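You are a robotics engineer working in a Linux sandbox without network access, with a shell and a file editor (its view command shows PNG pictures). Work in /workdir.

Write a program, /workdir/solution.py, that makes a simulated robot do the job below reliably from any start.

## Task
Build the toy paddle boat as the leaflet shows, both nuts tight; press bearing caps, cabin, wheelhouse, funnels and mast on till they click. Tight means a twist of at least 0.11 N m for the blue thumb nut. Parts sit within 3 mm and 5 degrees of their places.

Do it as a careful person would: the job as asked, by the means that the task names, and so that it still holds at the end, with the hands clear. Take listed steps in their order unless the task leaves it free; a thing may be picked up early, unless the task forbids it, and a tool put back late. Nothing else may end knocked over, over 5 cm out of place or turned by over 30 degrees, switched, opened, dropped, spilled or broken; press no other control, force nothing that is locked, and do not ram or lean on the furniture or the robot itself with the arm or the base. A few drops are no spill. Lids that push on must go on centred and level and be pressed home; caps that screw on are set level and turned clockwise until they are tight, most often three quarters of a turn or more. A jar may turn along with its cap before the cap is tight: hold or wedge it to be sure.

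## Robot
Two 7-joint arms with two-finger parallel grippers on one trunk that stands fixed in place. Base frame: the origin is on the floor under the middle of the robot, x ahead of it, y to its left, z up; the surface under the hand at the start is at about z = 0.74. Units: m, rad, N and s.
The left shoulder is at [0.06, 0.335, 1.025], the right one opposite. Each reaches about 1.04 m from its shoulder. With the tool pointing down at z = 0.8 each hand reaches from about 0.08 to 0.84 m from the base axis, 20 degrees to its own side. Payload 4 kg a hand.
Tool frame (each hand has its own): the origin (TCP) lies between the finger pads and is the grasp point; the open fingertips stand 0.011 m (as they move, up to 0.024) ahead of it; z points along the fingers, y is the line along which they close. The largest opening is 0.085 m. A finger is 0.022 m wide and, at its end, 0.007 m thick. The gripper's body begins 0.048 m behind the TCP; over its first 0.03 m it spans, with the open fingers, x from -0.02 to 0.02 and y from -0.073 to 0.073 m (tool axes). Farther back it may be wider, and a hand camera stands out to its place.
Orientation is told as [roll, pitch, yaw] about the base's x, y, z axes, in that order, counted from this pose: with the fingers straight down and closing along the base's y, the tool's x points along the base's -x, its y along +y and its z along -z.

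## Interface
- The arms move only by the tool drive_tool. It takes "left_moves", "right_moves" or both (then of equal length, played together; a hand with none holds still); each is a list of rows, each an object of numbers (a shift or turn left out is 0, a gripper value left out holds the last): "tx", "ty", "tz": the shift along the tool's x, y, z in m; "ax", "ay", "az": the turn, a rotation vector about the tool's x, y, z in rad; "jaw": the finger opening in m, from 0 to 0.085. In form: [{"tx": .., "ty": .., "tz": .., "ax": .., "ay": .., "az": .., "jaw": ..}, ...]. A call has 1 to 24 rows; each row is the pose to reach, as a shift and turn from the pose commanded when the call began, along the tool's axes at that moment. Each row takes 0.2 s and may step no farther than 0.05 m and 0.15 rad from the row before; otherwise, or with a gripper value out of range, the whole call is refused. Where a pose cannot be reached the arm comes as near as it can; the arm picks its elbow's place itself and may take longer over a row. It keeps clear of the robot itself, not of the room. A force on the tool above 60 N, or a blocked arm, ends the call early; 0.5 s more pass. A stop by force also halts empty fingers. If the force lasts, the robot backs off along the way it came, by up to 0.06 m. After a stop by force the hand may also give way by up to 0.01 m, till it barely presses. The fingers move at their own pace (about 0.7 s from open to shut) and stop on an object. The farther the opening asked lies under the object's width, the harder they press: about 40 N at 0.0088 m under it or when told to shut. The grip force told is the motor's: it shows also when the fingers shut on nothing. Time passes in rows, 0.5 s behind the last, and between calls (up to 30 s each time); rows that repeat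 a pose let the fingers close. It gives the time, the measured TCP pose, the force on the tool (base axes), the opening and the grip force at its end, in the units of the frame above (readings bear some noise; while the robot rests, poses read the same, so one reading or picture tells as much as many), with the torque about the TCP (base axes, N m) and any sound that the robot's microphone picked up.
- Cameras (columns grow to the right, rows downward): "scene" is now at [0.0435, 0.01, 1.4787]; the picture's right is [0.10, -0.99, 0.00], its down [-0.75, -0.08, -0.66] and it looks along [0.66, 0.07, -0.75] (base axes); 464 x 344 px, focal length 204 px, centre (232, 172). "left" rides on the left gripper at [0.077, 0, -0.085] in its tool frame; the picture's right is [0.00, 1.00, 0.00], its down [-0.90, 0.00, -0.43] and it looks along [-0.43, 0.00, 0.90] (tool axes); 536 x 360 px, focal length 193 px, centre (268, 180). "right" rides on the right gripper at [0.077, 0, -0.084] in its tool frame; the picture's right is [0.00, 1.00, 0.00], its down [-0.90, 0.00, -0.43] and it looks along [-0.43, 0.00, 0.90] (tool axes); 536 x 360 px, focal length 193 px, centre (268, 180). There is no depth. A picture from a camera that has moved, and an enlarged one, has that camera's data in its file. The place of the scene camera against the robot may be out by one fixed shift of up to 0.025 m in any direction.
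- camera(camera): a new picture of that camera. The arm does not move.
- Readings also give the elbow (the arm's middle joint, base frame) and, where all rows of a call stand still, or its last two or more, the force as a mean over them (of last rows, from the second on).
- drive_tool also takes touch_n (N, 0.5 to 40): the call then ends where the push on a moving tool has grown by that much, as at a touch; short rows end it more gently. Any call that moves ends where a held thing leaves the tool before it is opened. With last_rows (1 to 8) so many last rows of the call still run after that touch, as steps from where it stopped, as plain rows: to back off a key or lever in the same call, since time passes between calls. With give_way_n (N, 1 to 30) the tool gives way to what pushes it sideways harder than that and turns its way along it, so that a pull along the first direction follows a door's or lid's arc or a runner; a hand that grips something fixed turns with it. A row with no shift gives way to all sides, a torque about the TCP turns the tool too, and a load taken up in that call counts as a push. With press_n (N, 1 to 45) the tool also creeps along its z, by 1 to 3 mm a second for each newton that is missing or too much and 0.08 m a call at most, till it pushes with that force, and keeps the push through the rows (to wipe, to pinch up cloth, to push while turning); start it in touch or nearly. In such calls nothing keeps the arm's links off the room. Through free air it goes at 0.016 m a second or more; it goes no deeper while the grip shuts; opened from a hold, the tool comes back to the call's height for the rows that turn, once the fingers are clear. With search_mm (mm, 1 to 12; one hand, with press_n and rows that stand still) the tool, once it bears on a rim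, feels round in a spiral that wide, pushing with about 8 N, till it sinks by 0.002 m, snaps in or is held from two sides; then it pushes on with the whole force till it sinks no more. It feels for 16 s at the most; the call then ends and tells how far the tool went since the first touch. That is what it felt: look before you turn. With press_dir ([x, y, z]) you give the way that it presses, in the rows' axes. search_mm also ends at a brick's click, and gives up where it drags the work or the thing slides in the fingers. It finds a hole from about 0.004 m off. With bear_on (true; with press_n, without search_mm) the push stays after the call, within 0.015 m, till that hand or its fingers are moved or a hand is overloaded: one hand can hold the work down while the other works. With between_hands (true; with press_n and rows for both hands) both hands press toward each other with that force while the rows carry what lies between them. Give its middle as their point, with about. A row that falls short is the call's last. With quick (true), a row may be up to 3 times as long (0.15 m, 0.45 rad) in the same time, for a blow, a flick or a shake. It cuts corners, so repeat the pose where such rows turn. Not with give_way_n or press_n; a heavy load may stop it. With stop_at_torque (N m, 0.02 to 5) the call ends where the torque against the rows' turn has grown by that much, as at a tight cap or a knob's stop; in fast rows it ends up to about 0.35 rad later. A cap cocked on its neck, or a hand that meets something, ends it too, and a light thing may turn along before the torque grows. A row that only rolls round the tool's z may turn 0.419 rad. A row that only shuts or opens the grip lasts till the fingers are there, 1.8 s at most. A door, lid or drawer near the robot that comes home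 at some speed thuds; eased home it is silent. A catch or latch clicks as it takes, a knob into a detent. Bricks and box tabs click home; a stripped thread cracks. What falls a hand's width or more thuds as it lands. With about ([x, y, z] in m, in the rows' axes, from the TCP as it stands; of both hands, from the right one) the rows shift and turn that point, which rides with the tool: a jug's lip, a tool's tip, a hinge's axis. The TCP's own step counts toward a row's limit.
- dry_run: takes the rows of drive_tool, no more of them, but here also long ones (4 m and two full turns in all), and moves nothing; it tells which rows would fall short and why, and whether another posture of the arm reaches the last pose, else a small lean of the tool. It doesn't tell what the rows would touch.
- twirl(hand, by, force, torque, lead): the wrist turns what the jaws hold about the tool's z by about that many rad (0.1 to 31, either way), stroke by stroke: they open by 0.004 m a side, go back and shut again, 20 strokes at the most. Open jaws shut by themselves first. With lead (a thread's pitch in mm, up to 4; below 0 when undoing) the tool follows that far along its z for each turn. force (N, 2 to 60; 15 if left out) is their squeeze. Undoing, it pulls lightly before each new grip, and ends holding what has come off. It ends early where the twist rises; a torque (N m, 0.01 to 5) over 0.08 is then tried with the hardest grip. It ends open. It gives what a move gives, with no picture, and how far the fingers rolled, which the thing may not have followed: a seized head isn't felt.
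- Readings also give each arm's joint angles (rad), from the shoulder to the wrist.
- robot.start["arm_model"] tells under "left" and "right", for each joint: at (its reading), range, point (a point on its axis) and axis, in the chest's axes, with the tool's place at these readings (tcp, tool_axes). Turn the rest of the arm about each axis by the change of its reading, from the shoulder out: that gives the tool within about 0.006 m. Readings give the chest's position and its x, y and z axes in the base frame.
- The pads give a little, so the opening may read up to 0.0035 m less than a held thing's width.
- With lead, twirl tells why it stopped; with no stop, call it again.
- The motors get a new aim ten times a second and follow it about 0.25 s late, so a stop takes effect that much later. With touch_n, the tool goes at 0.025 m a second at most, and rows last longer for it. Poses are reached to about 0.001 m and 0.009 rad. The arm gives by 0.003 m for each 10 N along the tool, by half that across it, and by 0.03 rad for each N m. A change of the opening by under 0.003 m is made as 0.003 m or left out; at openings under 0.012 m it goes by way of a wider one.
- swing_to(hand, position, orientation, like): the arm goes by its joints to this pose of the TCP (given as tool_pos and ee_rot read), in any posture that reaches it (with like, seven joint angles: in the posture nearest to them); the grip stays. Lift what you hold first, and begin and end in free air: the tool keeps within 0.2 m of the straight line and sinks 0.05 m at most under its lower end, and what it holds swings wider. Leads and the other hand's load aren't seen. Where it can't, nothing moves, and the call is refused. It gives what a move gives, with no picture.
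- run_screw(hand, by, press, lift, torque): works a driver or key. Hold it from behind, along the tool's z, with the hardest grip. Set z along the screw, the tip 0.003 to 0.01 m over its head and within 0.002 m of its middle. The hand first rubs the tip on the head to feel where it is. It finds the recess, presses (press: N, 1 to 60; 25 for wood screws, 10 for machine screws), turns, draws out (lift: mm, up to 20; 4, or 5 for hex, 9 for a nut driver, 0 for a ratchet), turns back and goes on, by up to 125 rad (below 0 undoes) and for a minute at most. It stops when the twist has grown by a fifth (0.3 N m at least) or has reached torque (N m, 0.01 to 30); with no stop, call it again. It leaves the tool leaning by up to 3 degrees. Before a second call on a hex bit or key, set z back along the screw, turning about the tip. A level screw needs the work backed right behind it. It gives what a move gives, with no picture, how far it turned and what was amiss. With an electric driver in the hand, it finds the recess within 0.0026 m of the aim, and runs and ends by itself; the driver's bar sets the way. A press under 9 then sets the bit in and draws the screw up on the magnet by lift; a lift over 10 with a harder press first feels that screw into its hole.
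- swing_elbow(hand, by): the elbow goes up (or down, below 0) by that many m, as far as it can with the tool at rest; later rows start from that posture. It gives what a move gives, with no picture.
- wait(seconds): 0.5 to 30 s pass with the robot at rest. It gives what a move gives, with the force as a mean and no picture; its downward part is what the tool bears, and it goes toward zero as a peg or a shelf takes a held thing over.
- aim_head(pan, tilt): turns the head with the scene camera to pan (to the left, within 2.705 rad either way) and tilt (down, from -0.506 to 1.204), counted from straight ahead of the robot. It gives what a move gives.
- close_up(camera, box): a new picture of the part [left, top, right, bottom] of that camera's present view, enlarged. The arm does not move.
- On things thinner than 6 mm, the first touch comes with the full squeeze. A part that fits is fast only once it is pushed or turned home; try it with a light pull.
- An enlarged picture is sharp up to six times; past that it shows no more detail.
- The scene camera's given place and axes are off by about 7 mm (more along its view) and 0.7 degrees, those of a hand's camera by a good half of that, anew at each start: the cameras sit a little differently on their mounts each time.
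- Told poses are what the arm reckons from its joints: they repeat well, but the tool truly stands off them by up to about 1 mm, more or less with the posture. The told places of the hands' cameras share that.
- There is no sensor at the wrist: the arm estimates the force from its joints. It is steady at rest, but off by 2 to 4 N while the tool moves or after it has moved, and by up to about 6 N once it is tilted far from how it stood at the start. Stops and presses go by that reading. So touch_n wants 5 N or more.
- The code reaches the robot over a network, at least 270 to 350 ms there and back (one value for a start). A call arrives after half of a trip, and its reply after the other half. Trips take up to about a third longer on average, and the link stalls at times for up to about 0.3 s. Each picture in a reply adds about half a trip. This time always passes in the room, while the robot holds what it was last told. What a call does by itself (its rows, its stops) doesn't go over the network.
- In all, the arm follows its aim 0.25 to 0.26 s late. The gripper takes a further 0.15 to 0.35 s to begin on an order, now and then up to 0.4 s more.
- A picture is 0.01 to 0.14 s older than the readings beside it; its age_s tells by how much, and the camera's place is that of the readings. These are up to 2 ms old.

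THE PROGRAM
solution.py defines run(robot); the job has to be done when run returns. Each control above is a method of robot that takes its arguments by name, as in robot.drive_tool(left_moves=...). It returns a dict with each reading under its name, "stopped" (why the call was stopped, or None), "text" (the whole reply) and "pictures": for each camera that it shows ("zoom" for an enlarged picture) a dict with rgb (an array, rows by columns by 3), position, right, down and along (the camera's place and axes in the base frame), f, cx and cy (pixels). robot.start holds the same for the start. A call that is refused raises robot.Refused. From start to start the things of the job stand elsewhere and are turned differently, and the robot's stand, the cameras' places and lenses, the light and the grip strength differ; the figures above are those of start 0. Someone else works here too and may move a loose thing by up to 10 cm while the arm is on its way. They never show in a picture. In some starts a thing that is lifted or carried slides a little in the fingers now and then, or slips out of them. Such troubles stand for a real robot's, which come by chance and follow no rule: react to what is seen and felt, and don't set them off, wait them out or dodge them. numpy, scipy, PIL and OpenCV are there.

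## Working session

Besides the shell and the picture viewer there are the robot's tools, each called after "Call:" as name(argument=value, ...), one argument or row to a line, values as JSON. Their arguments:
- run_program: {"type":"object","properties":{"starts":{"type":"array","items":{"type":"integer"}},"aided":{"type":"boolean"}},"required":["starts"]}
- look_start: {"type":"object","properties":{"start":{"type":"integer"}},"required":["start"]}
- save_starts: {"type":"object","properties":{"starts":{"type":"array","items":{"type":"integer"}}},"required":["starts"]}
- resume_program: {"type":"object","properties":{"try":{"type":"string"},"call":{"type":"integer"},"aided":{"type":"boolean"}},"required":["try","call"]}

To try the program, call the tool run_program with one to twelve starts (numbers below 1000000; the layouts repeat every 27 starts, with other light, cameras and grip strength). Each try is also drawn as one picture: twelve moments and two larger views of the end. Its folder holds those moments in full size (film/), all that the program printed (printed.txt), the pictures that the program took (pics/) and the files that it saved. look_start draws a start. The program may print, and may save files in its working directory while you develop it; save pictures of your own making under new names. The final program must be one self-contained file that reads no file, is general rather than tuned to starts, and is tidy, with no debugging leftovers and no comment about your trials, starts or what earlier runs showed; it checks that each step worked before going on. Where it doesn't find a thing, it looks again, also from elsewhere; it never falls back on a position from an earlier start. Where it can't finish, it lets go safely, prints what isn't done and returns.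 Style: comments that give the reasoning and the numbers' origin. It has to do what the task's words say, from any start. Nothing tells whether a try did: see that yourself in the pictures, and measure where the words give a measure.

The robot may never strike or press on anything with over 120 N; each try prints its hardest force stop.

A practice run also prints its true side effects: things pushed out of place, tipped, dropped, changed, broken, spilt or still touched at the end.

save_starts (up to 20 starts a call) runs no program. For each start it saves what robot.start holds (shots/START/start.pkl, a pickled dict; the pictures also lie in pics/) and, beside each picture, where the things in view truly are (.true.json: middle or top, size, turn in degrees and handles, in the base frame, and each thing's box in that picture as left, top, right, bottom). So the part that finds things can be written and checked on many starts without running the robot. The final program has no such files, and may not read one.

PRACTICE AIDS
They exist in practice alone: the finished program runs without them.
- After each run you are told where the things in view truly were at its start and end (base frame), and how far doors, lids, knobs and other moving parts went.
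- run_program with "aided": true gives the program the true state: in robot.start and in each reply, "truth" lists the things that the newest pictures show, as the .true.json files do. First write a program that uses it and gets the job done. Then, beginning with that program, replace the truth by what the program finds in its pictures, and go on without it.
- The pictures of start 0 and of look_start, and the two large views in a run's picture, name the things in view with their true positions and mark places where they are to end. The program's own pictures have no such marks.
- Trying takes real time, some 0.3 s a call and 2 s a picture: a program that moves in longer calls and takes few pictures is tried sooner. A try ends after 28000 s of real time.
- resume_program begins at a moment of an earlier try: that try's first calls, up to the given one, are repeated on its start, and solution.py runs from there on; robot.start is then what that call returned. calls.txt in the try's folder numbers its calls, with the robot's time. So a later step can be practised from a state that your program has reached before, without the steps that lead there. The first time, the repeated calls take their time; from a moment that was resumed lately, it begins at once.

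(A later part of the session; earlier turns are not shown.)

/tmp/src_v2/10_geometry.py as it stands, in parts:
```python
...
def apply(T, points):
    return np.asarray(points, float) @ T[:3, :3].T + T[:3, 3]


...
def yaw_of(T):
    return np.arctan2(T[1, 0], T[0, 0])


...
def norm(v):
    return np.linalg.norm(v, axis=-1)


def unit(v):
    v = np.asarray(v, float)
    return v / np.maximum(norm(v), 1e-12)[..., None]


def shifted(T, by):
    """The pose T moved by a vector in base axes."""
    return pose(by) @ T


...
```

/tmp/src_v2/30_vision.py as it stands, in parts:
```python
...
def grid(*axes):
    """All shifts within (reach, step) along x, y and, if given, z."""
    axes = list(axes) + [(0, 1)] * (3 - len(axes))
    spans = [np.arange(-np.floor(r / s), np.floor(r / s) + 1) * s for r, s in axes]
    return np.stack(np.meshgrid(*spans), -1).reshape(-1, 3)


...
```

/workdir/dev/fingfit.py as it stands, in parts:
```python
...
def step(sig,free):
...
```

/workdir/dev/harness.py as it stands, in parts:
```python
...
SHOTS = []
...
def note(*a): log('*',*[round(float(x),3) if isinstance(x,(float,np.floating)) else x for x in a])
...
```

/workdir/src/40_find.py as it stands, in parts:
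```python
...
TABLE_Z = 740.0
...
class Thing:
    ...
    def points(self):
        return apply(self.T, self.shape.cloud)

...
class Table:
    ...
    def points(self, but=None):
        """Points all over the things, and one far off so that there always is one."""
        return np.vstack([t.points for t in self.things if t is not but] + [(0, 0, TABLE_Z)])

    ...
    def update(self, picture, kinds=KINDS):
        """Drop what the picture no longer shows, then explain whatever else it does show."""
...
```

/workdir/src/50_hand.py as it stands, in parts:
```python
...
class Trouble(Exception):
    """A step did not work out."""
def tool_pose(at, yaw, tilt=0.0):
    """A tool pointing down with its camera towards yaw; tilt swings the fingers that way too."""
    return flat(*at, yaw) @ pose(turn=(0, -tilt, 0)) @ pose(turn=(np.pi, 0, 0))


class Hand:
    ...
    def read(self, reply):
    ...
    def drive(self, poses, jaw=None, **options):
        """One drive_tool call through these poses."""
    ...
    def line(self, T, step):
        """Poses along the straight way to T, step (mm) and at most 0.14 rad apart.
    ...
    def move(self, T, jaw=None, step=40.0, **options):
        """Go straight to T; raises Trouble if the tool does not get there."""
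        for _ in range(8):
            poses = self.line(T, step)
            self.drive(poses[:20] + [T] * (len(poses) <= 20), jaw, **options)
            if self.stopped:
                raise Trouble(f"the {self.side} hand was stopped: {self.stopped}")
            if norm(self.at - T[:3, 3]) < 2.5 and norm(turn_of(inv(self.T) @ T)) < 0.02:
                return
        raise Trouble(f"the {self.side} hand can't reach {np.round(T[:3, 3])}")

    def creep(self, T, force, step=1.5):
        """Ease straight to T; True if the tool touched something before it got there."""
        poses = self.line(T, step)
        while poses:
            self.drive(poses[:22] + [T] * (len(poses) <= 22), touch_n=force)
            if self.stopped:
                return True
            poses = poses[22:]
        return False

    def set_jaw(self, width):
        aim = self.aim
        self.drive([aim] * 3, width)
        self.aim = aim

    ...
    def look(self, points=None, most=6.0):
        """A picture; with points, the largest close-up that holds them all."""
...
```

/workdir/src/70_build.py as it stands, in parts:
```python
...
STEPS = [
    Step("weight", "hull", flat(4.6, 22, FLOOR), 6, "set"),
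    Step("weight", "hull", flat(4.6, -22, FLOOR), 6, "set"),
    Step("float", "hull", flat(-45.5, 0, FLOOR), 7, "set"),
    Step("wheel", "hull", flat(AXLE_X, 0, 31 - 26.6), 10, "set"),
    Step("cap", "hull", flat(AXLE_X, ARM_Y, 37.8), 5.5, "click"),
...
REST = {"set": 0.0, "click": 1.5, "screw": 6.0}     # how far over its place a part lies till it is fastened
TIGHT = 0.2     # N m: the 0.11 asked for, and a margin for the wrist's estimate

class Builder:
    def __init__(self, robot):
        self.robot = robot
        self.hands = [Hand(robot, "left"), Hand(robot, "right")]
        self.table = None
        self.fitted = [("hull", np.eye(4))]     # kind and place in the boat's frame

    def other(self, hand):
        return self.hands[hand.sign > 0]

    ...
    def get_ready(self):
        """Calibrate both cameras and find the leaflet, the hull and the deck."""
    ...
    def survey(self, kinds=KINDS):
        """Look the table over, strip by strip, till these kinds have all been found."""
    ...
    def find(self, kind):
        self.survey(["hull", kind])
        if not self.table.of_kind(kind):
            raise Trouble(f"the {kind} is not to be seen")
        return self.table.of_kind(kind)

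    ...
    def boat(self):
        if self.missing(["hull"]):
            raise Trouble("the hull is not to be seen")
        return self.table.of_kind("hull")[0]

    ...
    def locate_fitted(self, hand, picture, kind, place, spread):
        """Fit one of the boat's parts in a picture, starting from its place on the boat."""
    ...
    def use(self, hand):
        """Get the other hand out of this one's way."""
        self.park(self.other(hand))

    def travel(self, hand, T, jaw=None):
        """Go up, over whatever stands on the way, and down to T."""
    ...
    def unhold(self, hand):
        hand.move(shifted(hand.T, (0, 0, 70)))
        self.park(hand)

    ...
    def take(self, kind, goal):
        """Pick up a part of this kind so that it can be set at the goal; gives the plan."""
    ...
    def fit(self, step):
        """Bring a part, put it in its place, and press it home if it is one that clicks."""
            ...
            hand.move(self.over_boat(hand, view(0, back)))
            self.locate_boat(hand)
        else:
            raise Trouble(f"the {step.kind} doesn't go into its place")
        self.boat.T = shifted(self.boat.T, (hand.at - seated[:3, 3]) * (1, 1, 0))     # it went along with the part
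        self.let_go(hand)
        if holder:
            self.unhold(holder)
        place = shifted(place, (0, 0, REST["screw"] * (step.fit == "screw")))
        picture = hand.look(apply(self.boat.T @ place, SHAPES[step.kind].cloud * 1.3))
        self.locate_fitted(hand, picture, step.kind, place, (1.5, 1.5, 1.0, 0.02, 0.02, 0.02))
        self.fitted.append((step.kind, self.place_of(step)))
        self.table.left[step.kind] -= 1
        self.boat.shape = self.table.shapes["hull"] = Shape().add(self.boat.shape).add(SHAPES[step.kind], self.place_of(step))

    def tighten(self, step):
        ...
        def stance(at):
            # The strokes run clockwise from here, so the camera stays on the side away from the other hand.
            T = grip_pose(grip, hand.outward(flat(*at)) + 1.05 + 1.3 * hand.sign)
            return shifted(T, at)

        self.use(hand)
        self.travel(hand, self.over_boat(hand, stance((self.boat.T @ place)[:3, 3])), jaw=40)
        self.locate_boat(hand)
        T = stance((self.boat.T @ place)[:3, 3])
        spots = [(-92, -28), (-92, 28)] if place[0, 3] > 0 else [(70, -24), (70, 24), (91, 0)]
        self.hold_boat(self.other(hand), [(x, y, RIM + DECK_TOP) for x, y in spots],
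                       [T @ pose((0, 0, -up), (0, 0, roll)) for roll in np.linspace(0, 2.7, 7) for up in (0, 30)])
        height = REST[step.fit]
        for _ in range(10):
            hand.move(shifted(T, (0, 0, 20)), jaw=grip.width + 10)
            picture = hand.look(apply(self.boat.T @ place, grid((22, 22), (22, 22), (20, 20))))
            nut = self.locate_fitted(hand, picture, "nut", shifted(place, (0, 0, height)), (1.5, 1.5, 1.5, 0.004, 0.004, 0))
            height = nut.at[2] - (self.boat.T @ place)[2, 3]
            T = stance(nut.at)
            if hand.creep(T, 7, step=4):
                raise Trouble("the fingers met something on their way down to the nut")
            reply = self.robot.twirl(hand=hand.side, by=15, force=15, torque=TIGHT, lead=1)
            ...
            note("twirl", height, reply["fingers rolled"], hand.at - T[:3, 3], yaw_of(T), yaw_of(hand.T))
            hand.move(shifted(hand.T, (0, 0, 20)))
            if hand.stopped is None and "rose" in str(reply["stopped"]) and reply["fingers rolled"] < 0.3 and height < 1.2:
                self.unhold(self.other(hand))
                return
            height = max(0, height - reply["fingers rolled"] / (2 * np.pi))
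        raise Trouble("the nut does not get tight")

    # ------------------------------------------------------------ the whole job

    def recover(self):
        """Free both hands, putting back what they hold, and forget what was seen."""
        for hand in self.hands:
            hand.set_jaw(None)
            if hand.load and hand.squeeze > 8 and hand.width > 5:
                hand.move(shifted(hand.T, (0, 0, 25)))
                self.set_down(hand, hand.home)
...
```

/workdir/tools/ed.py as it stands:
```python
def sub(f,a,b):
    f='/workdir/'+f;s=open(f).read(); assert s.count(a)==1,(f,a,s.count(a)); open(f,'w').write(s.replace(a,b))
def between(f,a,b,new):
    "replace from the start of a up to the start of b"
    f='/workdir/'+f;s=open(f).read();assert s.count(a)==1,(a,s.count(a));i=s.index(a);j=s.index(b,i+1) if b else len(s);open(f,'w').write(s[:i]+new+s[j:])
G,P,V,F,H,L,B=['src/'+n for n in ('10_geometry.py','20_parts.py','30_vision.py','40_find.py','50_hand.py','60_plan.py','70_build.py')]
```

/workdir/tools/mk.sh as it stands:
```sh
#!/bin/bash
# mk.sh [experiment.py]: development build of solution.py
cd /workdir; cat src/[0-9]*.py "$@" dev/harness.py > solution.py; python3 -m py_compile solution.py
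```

View /workdir/start0/pics/000_scene.png

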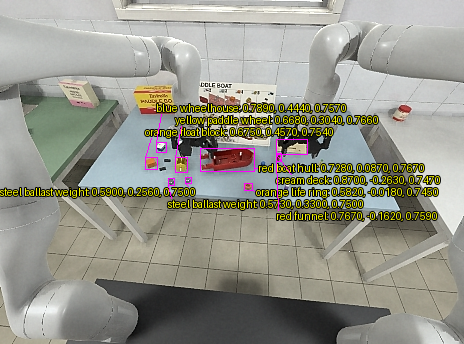

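```bash
cd /workdir && grep -h -E "twirl|fitted nut" runs/022_start33/log.txt | cut -c1-330 | head -40; echo; grep -h -E "^\* twirl" runs/022_start{27,28,32,36,37,38,40,44}/log.txt | cut -c1-120
```

```text
* fitted nut 0.867 [0.22 0.54 1.38] [ 3.42 -1.92  0.  ]
* fitted nut 0.859 [-0.33 -0.7   1.47] [ 0.65 -0.37  0.  ]
  #245 r twirl by=15 force=15 torque=0.2 lead=1 -> [647.9 -12.2 816.1] F [-0.8, -0.4, -1.1] Tz -0.01 w 32.8 0.0  ['fingers rolled: 14.992', 'strokes: 6']
* twirl 7.472 14.992 [ 0.77  0.16 -1.27] 0.249 -2.194
* fitted nut 0.895 [ 0.66 -1.12  0.48] [-0.13 -0.96  0.  ]
  #250 r twirl by=15 force=15 torque=0.2 lead=1 -> [648.3 -12.2 814.1] F [-1.8, 0.9, -0.4] Tz 0.14 w 32.4 0.1  ['fingers rolled: 14.992', 'strokes: 6']
* twirl 5.566 14.992 [ 0.18  0.57 -1.37] 0.248 -2.193
* fitted nut 0.837 [ 0.88 -0.87  0.22] [-0.01 -0.83 -0.  ]
  #255 r twirl by=15 force=15 torque=0.2 lead=1 -> [647.5 -13.  813.4] F [-1.0, 0.0, -0.8] Tz 0.11 w 32.4 0.1 the twist at the wrist rose to the torque asked for ['fingers rolled: 7.522', 'strokes: 5', 'stopped: the twist at the wrist rose to the torque asked for']
* twirl 3.396 7.522 [-0.84 -0.48  0.1 ] 0.248 -0.234
* fitted nut 0.919 [-1.13 -1.01 -0.27] [ 1.15 -0.53  0.  ]
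  #260 r twirl by=15 force=15 torque=0.2 lead=1 -> [645.8 -13.  811.9] F [-1.6, 0.1, 0.2] Tz 0.17 w 32.8 0.0 the twist at the wrist rose to the torque asked for ['fingers rolled: 0.035', 'strokes: 2', 'stopped: the twist at the wrist rose to the torque asked for']
* twirl 1.928 0.035 [-0.53 -0.33  0.07] 0.25 0.122
* fitted nut 0.86 [-1.21 -1.22  0.16] [ 1.21 -0.57  0.  ]
  #265 r twirl by=15 force=15 torque=0.2 lead=1 -> [647.1 -12.5 812.2] F [-2.7, -0.3, -0.3] Tz 0.05 w 32.4 0.2 the twist at the wrist rose to the torque asked for ['fingers rolled: 0.035', 'strokes: 2', 'stopped: the twist at the wrist rose to the torque asked for']
* twirl 2.086 0.035 [0.85 0.38 0.21] 0.249 0.098
* fitted nut 0.906 [-1.02 -0.99  0.06] [ 1.4  -0.42  0.  ]
  #270 r twirl by=15 force=15 torque=0.2 lead=1 -> [645.6 -12.8 812.5] F [-0.3, 0.3, -1.7] Tz 0.06 w 33.5 0.0 the twist at the wrist rose to the torque asked for ['fingers rolled: 0.035', 'strokes: 2', 'stopped: the twist at the wrist rose to the torque asked for']
* twirl 2.143 0.035 [-0.84 -0.16  0.46] 0.25 0.044
* fitted nut 0.907 [-1.42 -1.07 -0.41] [ 1.27 -0.34  0.  ]
  #275 r twirl by=15 force=15 torque=0.2 lead=1 -> [646.2 -13.  811.6] F [-1.8, 0.4, -0.1] Tz 0.03 w 32.4 0.1 the twist at the wrist rose to the torque asked for ['fingers rolled: 0.035', 'strokes: 2', 'stopped: the twist at the wrist rose to the torque asked for']
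* twirl 1.728 0.035 [ 0.16 -0.27 -0.03] 0.25 0.07
* fitted nut 0.929 [-1.45 -1.14  0.24] [ 1.26 -0.43  0.  ]
  #280 r twirl by=15 force=15 torque=0.2 lead=1 -> [645.6 -13.1 811.6] F [-1.0, 1.0, -0.7] Tz -0.13 w 32.8 0.0 the twist at the wrist rose to the torque asked for ['fingers rolled: 0.035', 'strokes: 2', 'stopped: the twist at the wrist rose to the torque asked for']
* twirl 1.96 0.035 [-0.41 -0.3  -0.26] 0.25 0.102
* fitted nut 0.93 [-2.52 -1.38  0.23] [ 1.05 -0.51  0.  ]
  #285 r twirl by=15 force=15 torque=0.2 lead=1 -> [644.2 -13.1 811.4] F [0.3, -1.6, -0.2] Tz 0.1 w 32.4 0.1 the twist at the wrist rose to the torque asked for ['fingers rolled: 0.035', 'strokes: 2', 'stopped: the twist at the wrist rose to the torque asked for']
* twirl 2.181 0.035 [-0.73 -0.06 -0.68] 0.25 0.049
* fitted nut 0.884 [-3.43 -1.41  0.3 ] [ 0.81 -0.64  0.  ]
  #290 r twirl by=15 force=15 torque=0.2 lead=1 -> [643.8 -13.  812.7] F [-1.0, -1.5, -0.8] Tz -0.01 w 32.8 0.0 the twist at the wrist rose to the torque asked for ['fingers rolled: 0.052', 'strokes: 2', 'stopped: the twist at the wrist rose to the torque asked for']
* twirl 2.472 0.052 [-0.23  0.07  0.33] 0.251 0.102
* fitted nut 0.907 [ 0.48 -0.13 -3.46] [ 1.04 -0.4   0.  ]
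  #324 r twirl by=15 force=15 torque=0.2 lead=1 -> [643.7 -12.4 813.3] F [-1.3, 0.9, -0.4] Tz 0.03 w 32.8 0.0 the twist at the wrist rose to the torque asked for ['fingers rolled: 0.035', 'strokes: 2', 'stopped: the twist at the wrist rose to the torque asked for']
* twirl 2.545 0.035 [-0.18 -0.5   0.86] 0.252 0.131
* fitted nut 0.895 [ 0.28 -0.69 -0.64] [ 1.  -0.2  0. ]
  #329 r twirl by=15 force=15 torque=0.2 lead=1 -> [643.6 -12.7 812.5] F [-0.1, 0.4, -1.3] Tz 0.08 w 32.8 0.0 the twist at the wrist rose to the torque asked for ['fingers rolled: 0.035', 'strokes: 2', 'stopped: the twist at the wrist rose to the torque asked for']
* twirl 1.896 0.035 [-0.08 -0.23  0.7 ] 0.252 0.107
* fitted nut 0.884 [ 0.42 -1.2  -0.26] [ 0.66 -0.06  0.  ]
  #334 r twirl by=15 force=15 torque=0.2 lead=1 -> [643.2 -13.  811.9] F [-1.5, -1.5, -0.4] Tz 0.09 w 32.8 0.0 the twist at the wrist rose to the torque asked for ['fingers rolled: 0.035', 'strokes: 2', 'stopped: the twist at the wrist rose to the torque asked for']
* twirl 1.63 0.035 [-0.62 -0.02  0.37] 0.251 0.086

* twirl 6.7 14.992 [ 0.71  0.07 -1.2 ] 0.261 -2.173
* twirl 4.037 14.992 [-1.   -0.11 -0.84] 0.26 -2.177
* twirl 1.622 7.784 [-0.48 -0.67 -0.92] 0.26 -0.356
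* twirl 0.932 0.0 [-0.88 -0.33  0.37] 0.259 0.262
* twirl 6.361 14.992 [-0.04  1.18 -2.06] 2.001 -0.439
* twirl 4.043 14.992 [ 0.3   0.04 -1.34] 2.003 -0.433
* twirl 1.916 7.453 [ 0.32  0.44 -1.02] 2.003 -1.699
* twirl 0.221 0.035 [-0.17 -0.39  0.28] 2.003 1.791
* twirl 6.883 14.992 [ 0.68 -0.41 -1.08] 0.235 -2.201
* twirl 4.664 14.992 [-0.39 -0.11 -2.26] 0.234 -2.212
* twirl 2.403 7.784 [-0.1  -0.55 -0.8 ] 0.234 -0.348
* twirl 1.161 0.157 [ 0.25 -0.48 -0.16] 0.234 0.042
* twirl 5.977 14.992 [ 0.29  1.   -1.18] 1.997 -0.442
* twirl 3.774 14.992 [-0.08  1.05 -1.57] 1.998 -0.435
* twirl 1.319 7.435 [ 0.7  -1.15  0.18] 1.999 -1.627
* twirl 0.357 0.035 [0.6  0.29 1.04] 1.999 1.866
* twirl 5.042 14.992 [ 0.7   1.03 -0.14] 0.312 -2.139
* twirl 2.633 14.992 [-1.16  0.61 -0.13] 0.312 -2.121
* twirl 0.324 7.627 [-1.14 -0.   -1.02] 0.312 -0.308
* twirl -0.86 0.035 [-0.98 -0.23  0.26] 0.312 0.121
* twirl 6.741 14.992 [ 1.4   0.35 -0.94] 2.023 -0.416
* twirl 4.782 14.992 [-0.59 -0.18 -0.48] 2.025 -0.412
* twirl 2.344 7.889 [ 0.68  1.34 -0.84] 2.024 -1.797
* twirl 1.02 0.035 [0.65 0.38 0.68] 2.024 1.886
* twirl 7.091 14.992 [ 0.35 -0.82 -2.29] 0.263 -2.18
* twirl 4.354 14.992 [ 0.04 -0.26 -1.25] 0.262 -2.175
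* twirl 2.679 7.522 [-1.2  -0.29 -1.28] 0.261 -0.39
* twirl 0.847 0.035 [ 0.07 -0.5   0.55] 0.261 0.126
* twirl 6.675 14.992 [ 0.66  0.42 -1.37] 1.966 -0.467
* twirl 4.152 14.992 [-1.19 -0.2  -0.65] 1.967 -0.468
* twirl 1.652 7.435 [ 0.5  -0.05 -0.15] 1.965 -1.702
* twirl 0.264 0.035 [-0.03 -0.56  0.64] 1.964 1.941
* twirl 7.07 14.992 [-0.86 -1.28 -2.67] 0.192 -2.252
* twirl 5.1 14.992 [-1.26 -0.18 -1.2 ] 0.19 -2.245
* twirl 2.408 7.906 [-0.6  -0.42 -0.81] 0.19 -0.51
* twirl 1.612 0.035 [-0.93 -0.36  0.99] 0.19 -0.079
* twirl 1.75 0.035 [-0.7  -0.13 -0.15] 0.19 -0.018
* twirl 1.959 0.035 [ 0.42 -0.1  -0.66] 0.19 -0.015
* twirl 1.82 0.052 [-1.05 -0.14  0.88] 0.19 -0.013
* twirl 1.882 0.035 [ 0.6  -0.53  0.62] 0.19 -0.074
* twirl 1.722 0.192 [ 1.37 -0.84  0.58] 0.19 -0.095
* twirl 2.052 0.157 [-0.86 -0.09  0.05] 0.19 -0.019
* twirl 2.158 0.157 [ 0.16 -0.43  1.04] 0.193 -0.063
* twirl 1.868 0.035 [ 0.18 -0.5   1.13] 0.192 -0.02
* twirl 1.543 0.192 [-0.66 -0.25 -0.64] 0.191 -0.096
* twirl 1.178 0.14 [ 1.05 -0.31  0.32] 0.191 -0.051
* twirl 7.048 14.992 [ 0.09  1.47 -1.75] 1.951 -0.494
* twirl 4.903 14.992 [-1.38  0.56 -1.4 ] 1.953 -0.482
* twirl 1.534 7.435 [ 0.11  0.29 -0.13] 1.953 -1.603
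* twirl 1.081 0.017 [ 0.15 -0.17 -0.48] 1.953 1.932
* twirl 6.798 14.992 [0.08 0.58 0.3 ] 0.279 -2.161
* twirl 4.214 14.992 [-0.43 -0.15 -1.51] 0.278 -2.163
* twirl 2.122 7.627 [-1.39  0.6   1.18] 0.279 -0.302
* twirl 1.186 0.035 [-0.57 -0.38 -0.29] 0.283 0.117
* twirl 6.035 14.992 [ 2.09  1.64 -1.33] 2.01 -0.428
* twirl 3.915 14.992 [ 0.51  1.47 -0.01] 2.012 -0.425
* twirl 1.689 7.435 [ 1.03 -0.6   0.61] 2.013 -1.669
* twirl 0.384 0.035 [-0.57  0.08  3.82] 2.012 1.912
* twirl 6.927 14.992 [ 0.5  -0.06 -2.93] 0.254 -2.193
* twirl 4.859 14.992 [-0.53  0.54 -1.06] 0.253 -2.184
* twirl 2.992 7.505 [-1.7  -0.58 -0.59] 0.254 -0.353
* twirl 1.928 0.035 [-0.65  0.48  0.17] 0.254 0.139
* twirl 1.767 0.035 [-0.94  0.67  0.03] 0.256 0.139
* twirl 2.067 0.035 [-0.93  0.3   0.23] 0.258 0.123
* twirl 4.26 0.035 [-0.73 -0.5   0.24] 0.259 0.128
* twirl 6.721 0.035 [-0.62 -0.75  0.28] 0.261 0.131
* twirl 7.826 0.035 [-0.75  0.01 -0.43] 0.26 0.107
* twirl 7.133 0.017 [-0.16  1.7  -2.23] 0.258 0.211
* twirl 2.461 0.035 [-0.73 -0.54  0.24] 0.272 0.19
* twirl 1.491 0.035 [-0.09  0.7   0.21] 0.271 0.086
* twirl 1.019 0.035 [ 0.09 -0.14  0.08] 0.272 0.109
* twirl 6.526 14.992 [ 1.94  1.48 -1.23] 1.998 -0.437
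* twirl 3.742 14.992 [-0.19  0.59 -1.04] 2.001 -0.442
* twirl 1.569 7.871 [-0.14  1.33 -0.97] 2.001 -1.705
* twirl 0.169 0.0 [0.04 0.12 1.03] 2.002 1.985
* twirl 7.177 14.992 [ 0.41 -0.65 -3.08] 0.305 -2.139
* twirl 4.799 14.992 [-0.19  0.05 -0.7 ] 0.304 -2.121
* twirl 2.462 7.522 [-0.66 -0.35 -1.06] 0.303 -0.261
* twirl 1.372 0.017 [-0.69 -0.11  1.03] 0.303 0.123
* twirl 1.576 0.035 [-0.66 -0.56 -1.28] 0.303 0.098
* twirl 1.148 0.035 [-0.35  0.01  0.65] 0.303 0.133
* twirl 5.752 14.992 [ 2.08  1.41 -0.95] 2.032 -0.407
* twirl 3.41 14.992 [ 0.58  0.51 -1.21] 2.035 -0.402
* twirl 0.91 7.435 [0.7  0.03 0.09] 2.036 -1.612
* twirl -0.037 0.035 [ 0.17 -0.46  0.74] 2.035 1.936
```

```bash
cd /workdir && for s in 30 39; do grep -n -B12 -A22 "left the tool" runs/022_start$s/log.txt | cut -c1-260 | tail -45; echo ------; done; ls runs/022_start30; cat runs/022_start30/printed.txt | tail -20
```

```text
112-  #90 r drive n=11 d=[89.7, -340.1, -91.3, -0.2] jaw=0.085 -> [ 599.4  -89.3 1109.3] F [0.1, -0.9, -1.4] Tz 0.17 w 85.2 0.1  
113-  #91 picture 38 zoom 1.0
114-  #92 picture 39 zoom 3.2
115-  #93 picture 40 zoom 2.8
116-  #94 picture 41 zoom 3.2
117-  #95 picture 42 zoom 2.8
118-* survey [] hull:0.54(653,46) deck:0.60(821,-190) wheel:0.56(716,287) float:0.54(575,415) wheelh:0.51(750,449) cap:0.46(687,422) cap:0.61(725,357) cabin:0.58(811,316) weight:0.60(539,125) ring:0.58(591,-101) funnel:0.51(655,-223) nut:0.50(714,-148) nut:0.4
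119-* plan weight left 2.944 24.0 36.0 tilt 0.0 yaw -0.524 -0.523 relay False
--
703-* plan funnel right 5.191 20.8 32.8 tilt 0.435 yaw 0.0 1.019 relay False
704-  #492 l drive n=12 d=[-213.8, -315.7, -147.0, -288.9] -> [ 519.8  430.1 1009.9] F [1.1, -1.0, -1.5] Tz -0.07 w 37.6 0.1  
705-  #493 r drive n=9 d=[218.9, -85.4, 170.9, -0.0] jaw=0.06 -> [ 755.1 -344.   861.2] F [2.4, -0.5, -0.4] Tz 0.31 w 60.0 0.1  
706-  #494 picture 145 zoom 1.8
707-  #495 picture 146 zoom 6.0
708-* inspect funnel [(0.842, array([0.39, 0.26, 0.12]), -0.0)]
709-  #496 r drive n=3 d=[-23.1, -0.0, 48.5, 0.6] jaw=0.032799999999999996 -> [ 755.6 -344.3  807.6] F [1.2, -0.8, -1.2] Tz 0.38 w 33.1 0.0  
710-  #497 r drive touch_n=7 n=5 d=[-7.0, 0.0, 14.2, 0.6] -> [ 755.3 -344.2  792.2] F [0.7, -0.9, -0.1] Tz 0.35 w 33.1 0.0  
711-  #498 r drive n=3 d=[0.0, 0.0, 0.0, 0.0] jaw=0.009800000000000001 -> [ 755.4 -344.2  792.2] F [0.7, -1.0, -0.1] Tz 0.35 w 20.8 46.3  
712-  #499 picture 147 zoom 5.9
713-* load funnel 0.931 [ 0.03 -0.02  0.06] [-0.8  -1.33 -0.  ] [0.14 0.14 0.14]
714-  #500 r drive n=5 d=[54.5, -0.1, -112.3, -0.9] -> [ 755.2 -343.7  917.5] F [0.9, -0.7, -0.3] Tz 0.34 w 20.8 46.2  
715:  #501 r drive n=12 d=[-89.7, -390.6, -43.2, -917.5] -> [679.5 -48.6 916.9] F [1.5, 0.2, -1.5] Tz 0.34 w 10.0 0.0 stopped in row 9 (right hand): the held thing left the tool; ['heard: thud']
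716:* TROUBLE the right hand was stopped: stopped in row 9 (right hand): the held thing left the tool; the commanded pose is now the measured one
717-  #502 l drive n=3 d=[0.0, 0.0, 0.0, 0.0] -> [ 520.2  429.6 1010.1] F [-0.1, -0.6, -1.0] Tz -0.14 w 37.6 0.0  
718-  #503 r drive n=3 d=[0.0, 0.0, 0.0, 0.0] -> [679.6 -48.6 916.8] F [1.0, -0.2, -0.7] Tz 0.29 w 10.0 0.1  
719-  #504 r drive n=3 d=[0.0, 0.0, 0.0, 0.0] jaw=0.014 -> [679.6 -48.6 916.8] F [0.9, -0.3, -0.7] Tz 0.28 w 13.9 0.1  
720-  #505 r drive n=3 d=[28.1, -0.4, -64.0, 3.7] -> [679.4 -48.4 987. ] F [0.6, -0.8, 0.4] Tz 0.21 w 13.9 0.0  
721-  #506 r drive n=12 d=[-338.2, 162.9, -174.9, 744.9] -> [ 519.3 -430.3 1009.8] F [0.3, -0.8, -0.1] Tz 0.16 w 13.9 0.1  
722-  #507 l drive n=6 d=[89.6, 100.0, -91.6, 0.9] jaw=0.085 -> [ 600.5  329.1 1109.6] F [0.9, 0.5, -1.3] Tz -0.12 w 85.2 0.1  
723-  #508 picture 148 zoom 1.0
724-  #509 picture 149 zoom 3.2
725-  #510 picture 150 zoom 2.8
726-  #511 l drive n=7 d=[-0.4, 209.6, -0.9, 1.4] jaw=0.085 -> [ 599.9  119.5 1109.7] F [0.8, 0.1, -1.7] Tz -0.09 w 85.2 0.1  
727-  #512 picture 151 zoom 1.0
728-  #513 picture 152 zoom 3.2
729-  #514 picture 153 zoom 2.8
730-  #515 l drive n=10 d=[-104.8, -309.9, 74.4, -1.2] -> [ 520.   430.1 1009.3] F [0.2, -0.1, -1.0] Tz -0.1 w 85.2 0.1  
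731-  #516 r drive n=11 d=[89.8, -340.2, -91.3, -0.3] jaw=0.085 -> [ 599.9  -89.5 1109.4] F [1.5, -0.6, -1.3] Tz 0.18 w 85.2 0.1  
732-  #517 picture 154 zoom 1.0
733-  #518 picture 155 zoom 3.2
734-  #519 picture 156 zoom 2.8
735-  #520 picture 157 zoom 3.2
736-  #521 picture 158 zoom 2.8
737-  #522 r drive n=8 d=[0.1, 240.2, -0.2, 0.2] jaw=0.085 -> [ 600.3 -330.2 1110.1] F [1.9, -0.1, -0.7] Tz 0.28 w 85.2 0.1  
738-  #523 picture 159 zoom 1.0
------
670-* plan funnel right 6.098 20.8 32.8 tilt 0.296 yaw -0.0 -0.099 relay False
671-  #457 l drive n=11 d=[-308.2, -24.7, -198.3, -1118.6] -> [ 521.2  430.7 1008.9] F [-0.1, -0.5, 0.9] Tz 0.17 w 25.2 0.2  
672-  #458 r drive n=9 d=[187.4, -171.4, 167.8, 0.2] jaw=0.06 -> [ 723.8 -258.6  862.1] F [2.2, 0.0, 0.2] Tz -0.08 w 59.5 0.0  
673-  #459 picture 123 zoom 1.9
674-  #460 picture 124 zoom 6.0
675-* inspect funnel [(0.886, array([0.28, 0.27, 0.21]), 0.0)]
676-  #461 r drive n=3 d=[-15.7, -0.2, 51.6, -0.6] jaw=0.032799999999999996 -> [ 723.6 -258.5  807.8] F [1.9, -0.1, 1.3] Tz -0.13 w 32.9 0.1  
677-  #462 r drive touch_n=7 n=5 d=[-4.6, 0.0, 15.1, -0.6] -> [ 723.5 -258.4  792.1] F [2.3, 0.3, 1.5] Tz -0.11 w 32.9 0.1  
678-  #463 r drive n=3 d=[0.0, 0.0, 0.0, 0.0] jaw=0.009800000000000001 -> [ 723.8 -258.4  792.6] F [2.3, 0.5, 1.9] Tz -0.13 w 20.3 59.2  
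679-  #464 picture 125 zoom 5.9
680-* load funnel 0.876 [0.   0.   0.08] [ 1.28 -1.21  0.  ] [0.15 0.13 0.14]
681-  #465 r drive n=5 d=[37.8, -0.1, -122.3, 0.9] -> [ 723.1 -258.7  921.3] F [2.4, 0.0, -0.3] Tz -0.07 w 20.3 59.2  
682:  #466 r drive n=11 d=[-147.4, -351.4, -45.8, 93.8] -> [633.9 -55.3 920.2] F [2.4, 0.5, 0.4] Tz -0.17 w 9.5 0.1 stopped in row 6 (right hand): the held thing left the tool; ['heard: thud']
683:* TROUBLE the right hand was stopped: stopped in row 6 (right hand): the held thing left the tool; the commanded pose is now the measured one
684-  #467 l drive n=3 d=[0.0, 0.0, 0.0, 0.0] -> [ 521.2  430.8 1008.9] F [-0.4, -0.1, 1.0] Tz 0.17 w 25.2 0.1  
685-  #468 r drive n=3 d=[0.0, 0.0, 0.0, 0.0] -> [634.1 -55.  920.3] F [2.5, 0.8, 0.4] Tz -0.1 w 9.5 0.1  
686-  #469 r drive n=3 d=[0.0, 0.0, 0.0, 0.0] jaw=0.0135 -> [634.1 -55.  920.3] F [2.3, 0.8, 0.4] Tz -0.11 w 13.6 0.0  
687-  #470 r drive n=3 d=[21.4, -0.0, -66.8, -1.9] -> [634.  -55.1 990.9] F [2.5, 0.5, -0.5] Tz -0.15 w 13.6 0.0  
688-  #471 r drive n=11 d=[-82.1, 380.9, -46.3, -56.5] -> [ 520.4 -430.7 1009.8] F [1.4, 0.0, 0.4] Tz -0.02 w 13.6 0.0  
689-  #472 l drive n=6 d=[89.0, 100.3, -92.1, -0.1] jaw=0.085 -> [ 600.7  330.  1108.7] F [-0.1, -1.2, -0.3] Tz 0.41 w 84.7 0.0  
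690-  #473 picture 126 zoom 1.0
691-  #474 picture 127 zoom 3.2
692-  #475 picture 128 zoom 2.8
693-  #476 l drive n=7 d=[-0.1, 210.0, -0.8, -0.2] jaw=0.085 -> [ 600.2  120.6 1109.8] F [0.7, 0.1, 0.6] Tz 0.12 w 84.7 0.1  
694-  #477 picture 129 zoom 1.0
695-  #478 picture 130 zoom 3.2
696-  #479 picture 131 zoom 2.8
697-  #480 l drive n=10 d=[-104.5, -309.7, 74.0, -0.2] -> [ 520.3  429.2 1008.3] F [0.2, 1.1, 0.5] Tz 0.29 w 84.7 0.1  
698-  #481 r drive n=11 d=[89.3, -340.4, -91.3, -0.7] jaw=0.085 -> [ 599.8  -89.3 1109.2] F [1.9, 0.1, 0.4] Tz -0.16 w 85.1 0.0  
699-  #482 picture 132 zoom 1.0
700-  #483 picture 133 zoom 3.2
701-  #484 picture 134 zoom 2.8
702-  #485 picture 135 zoom 3.2
703-  #486 picture 136 zoom 2.8
704-  #487 r drive n=8 d=[0.0, 240.3, -0.3, 0.6] jaw=0.085 -> [ 599.9 -330.3 1109.8] F [2.0, 0.9, 0.5] Tz -0.3 w 85.1 0.1  
705-  #488 picture 137 zoom 1.0
------
calls.pkl
calls.txt
ck_115.pkl
ck_136.pkl
ck_157.pkl
ck_188.pkl
ck_220.pkl
ck_240.pkl
ck_288.pkl
ck_322.pkl
ck_345.pkl
ck_37.pkl
ck_376.pkl
ck_397.pkl
ck_417.pkl
ck_438.pkl
ck_465.pkl
ck_491.pkl
ck_593.pkl
ck_66.pkl
film
film.png
log.txt
pics
printed.txt
shots.pkl
solution.py
Trying again: the left hand was stopped: stopped in row 3 (left hand): the held thing left the tool; the commanded pose is now the measured one.
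Trying again: the fingers did not close on the nut.
Trying again: the right hand was stopped: stopped in row 9 (right hand): the held thing left the tool; the commanded pose is now the measured one.
Trying again: the funnel is not to be seen.
Trying again: the funnel is not to be seen.
Trying again: the funnel is not to be seen.
rn action(*arguments)
  File "solution.py", line 1467, in fit
    hand = self.take(step.kind, lambda: self.boat.T @ place).hand
           ~~~~~~~~~^^^^^^^^^^^^^^^^^^^^^^^^^^^^^^^^^^^^^^^^
  File "solution.py", line 1336, in take
    things = self.find(kind)
  File "solution.py", line 1186, in find
    raise Trouble(f"the {kind} is not to be seen")
<run_path>.Trouble: the funnel is not to be seen
```

```bash
cd /workdir && cp -r src /tmp/src_v3 && python3 - <<'E'
exec(open('tools/ed.py').read())
between(B,"        height = REST[step.fit]\n","    # ------------------------------------------------------------ the whole job",'''        for _ in range(8):
            hand.move(shifted(T, (0, 0, 20)), jaw=grip.width + 10)
            picture = hand.look(apply(self.boat.T @ place, grid((22, 22), (22, 22), (20, 20))))
            nut = self.locate_fitted(hand, picture, "nut", shifted(place, (0, 0, max(self.thread_left, 0))),
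                                     (1.5, 1.5, 0.3, 0.004, 0.004, 0))
            T = stance(nut.at)
            if hand.creep(T, 7, step=4):
                raise Trouble("the fingers met something on their way down to the nut")
            reply = self.robot.twirl(hand=hand.side, by=15, force=15, torque=TIGHT, lead=PITCH)
            hand.read(reply)
            self.thread_left -= PITCH * reply["fingers rolled"] / (2 * np.pi)
            note("twirl", self.thread_left, reply["fingers rolled"], hand.at - T[:3, 3], yaw_of(T), yaw_of(hand.T))
            hand.move(shifted(hand.T, (0, 0, 20)))
            # Tight only if a fresh grip can't turn it on, and only at the end of the thread.
            if "rose" in str(reply["stopped"]) and reply["fingers rolled"] < 0.3:
                if self.thread_left > 1.5:
                    raise Trouble("the nut jams before it is down")
                self.unhold(self.other(hand))
                return
        raise Trouble("the nut does not get tight")

''')
sub(B,"TIGHT = 0.2 ","PITCH = 1.0     # the nuts go down their 6 mm in six turns\nTIGHT = 0.2 ")
sub(B,"        self.fitted = [(\"hull\", np.eye(4))]     # kind and place in the boat's frame\n","        self.fitted = [(\"hull\", np.eye(4))]     # kind and place in the boat's frame\n        self.thread_left = 0.0                  # how far the latest nut still has to go down\n")
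sub(B,"        place = shifted(place, (0, 0, REST[\"screw\"] * (step.fit == \"screw\")))\n","        self.thread_left = REST[\"screw\"] * (step.fit == \"screw\")\n        place = shifted(place, (0, 0, self.thread_left))\n")
E
cat > dev/drop.py <<'E'
def full_survey(b,tag):
    left,right=b.hands
    for hand, y, strips in ((left, 330, (370,)), (left, 120, (130,)), (right, -90, (-280, -60))):
        b.use(hand); b.travel(hand, tool_pose((600, y, 1110), 0, 0.28), jaw=85)
        hand.look()
        for strip, x in product(strips, (625, 835)):
            hand.look([(x - 125, strip - 190, TABLE_Z), (x + 125, strip + 190, TABLE_Z)]);SHOTS[-1]['role']=('survey',tag)
def state(b): return dict(fitted=list(b.fitted),left=dict(b.table.left),leaflet=b.table.leaflet.T,things=[(t.kind,t.T,t.score) for t in b.table.things])
NAME={'weight':'ballast','float':'float','wheel':'paddle wheel','cap':'bearing cap','deck':'deck','nut':'thumb nut','purple sailor':'purple','green sailor':'green sailor','ring':'ring','cabin':'cabin','wheelhouse':'wheelhouse','funnel':'funnel','mast':'mast'}
def drop(b,kind,onboat,rng):
    thing=b.find(kind)[0];T0=thing.T
    hand=b.take(kind,lambda:T0).hand
    b.table.left[kind]-=1
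    if onboat: target=apply(b.boat.T,(rng.uniform(-90,70),rng.uniform(-30,30),0))
    else:
        others=cKDTree(b.table.points()[:,:2]);pl=grid((80,10),(300,10))+(690,50,TABLE_Z)
        pl=pl[(others.query(pl[:,:2])[0]>45)&(norm(pl-hand.at)<330)&(pl[:,1]*hand.sign>-60)];target=pl[rng.integers(len(pl))]
    top=b.boat.points[:,2].max()
    up=shifted(hand.T,(0,0,top+rng.uniform(15,45)-TABLE_Z+(0 if onboat else 30)));hand.move(up)
    way=unit((target-hand.at)*(1,1,0))
    hand.move(shifted(up,(target-hand.at)*(1,1,0)-way*75))
    hand.drive(hand.line(shifted(hand.T,way*130),33),jaw=min(85,hand.width+25));hand.load=None
    b.robot.wait(seconds=2)
    b.travel(hand,tool_pose((target[0]-90,target[1],1060),0,0.28),jaw=85)
    hand.look()
    c=[t for t in b.robot.truth if NAME[kind] in t['name'] and 'centre' in t]
    known=[t.at for t in b.table.things if t.kind==kind]+b.extra
    c=[t for t in c if all(norm(np.array(t['centre'][:2])*1e3-k[:2])>8 for k in known)]
    at=np.array(c[0]['centre'])*1e3 if c else target
    b.extra.append(at)
    note('dropped',kind,onboat,target,at,c[0] if c else None)
    hand.look(at+grid((125,125),(190,190)));SHOTS[-1].update(role=('mid',kind),state=state(b),at=at)
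    if at[2]<700: return
    for off in ((-30,110),(-130,0),(-30,-110)):
        eye=np.array([at[0]+off[0],at[1]+off[1],TABLE_Z+280]);T=tool_pose((0,0,0),0,0.3);T=shifted(T,eye-(T@hand.mount)[:3,3])
        try: hand.move(T)
        except Trouble as e: note('view',e);continue
        hand.look(at+grid((45,45),(45,45),(20,20)));SHOTS[-1].update(role=('close',kind),state=state(b),at=at)
def run(robot):
    b=Builder(robot);b.extra=[];b.get_ready();b.survey()
    seed=int(abs(b.boat.at[0]*7+b.boat.at[1]));rng=np.random.default_rng(seed)
    def attempt(*a):
        try: drop(b,*a,rng)
        except Trouble as e:
            note('TROUBLE',e)
            for h in b.hands: h.load=None;h.set_jaw(h.width+10);h.move(shifted(h.T,(0,0,80)))
    if seed%2:
        for kind,on in (('cap',1),('weight',1),('float',rng.random()<.5),('cap',0),('weight',0),('wheel',rng.random()<.5),('nut',0),('cabin',0),('funnel',0),('mast',0),('deck',1)): attempt(kind,on)
    else:
        b.fit(STEPS[6])
        for kind,on in (('nut',1),('purple sailor',1),('green sailor',0),('ring',1),('cap',0),('nut',0),('wheelhouse',0)): attempt(kind,on)
        try: b.fit(STEPS[12])
        except Trouble as e: note('TROUBLE',e);return
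        for kind,on in (('funnel',1),('mast',1),('funnel',0)): attempt(kind,on)
    full_survey(b,'end');SHOTS[-1]['state']=state(b)
E
tools/mk.sh dev/drop.py
```

```text
(no output)
```

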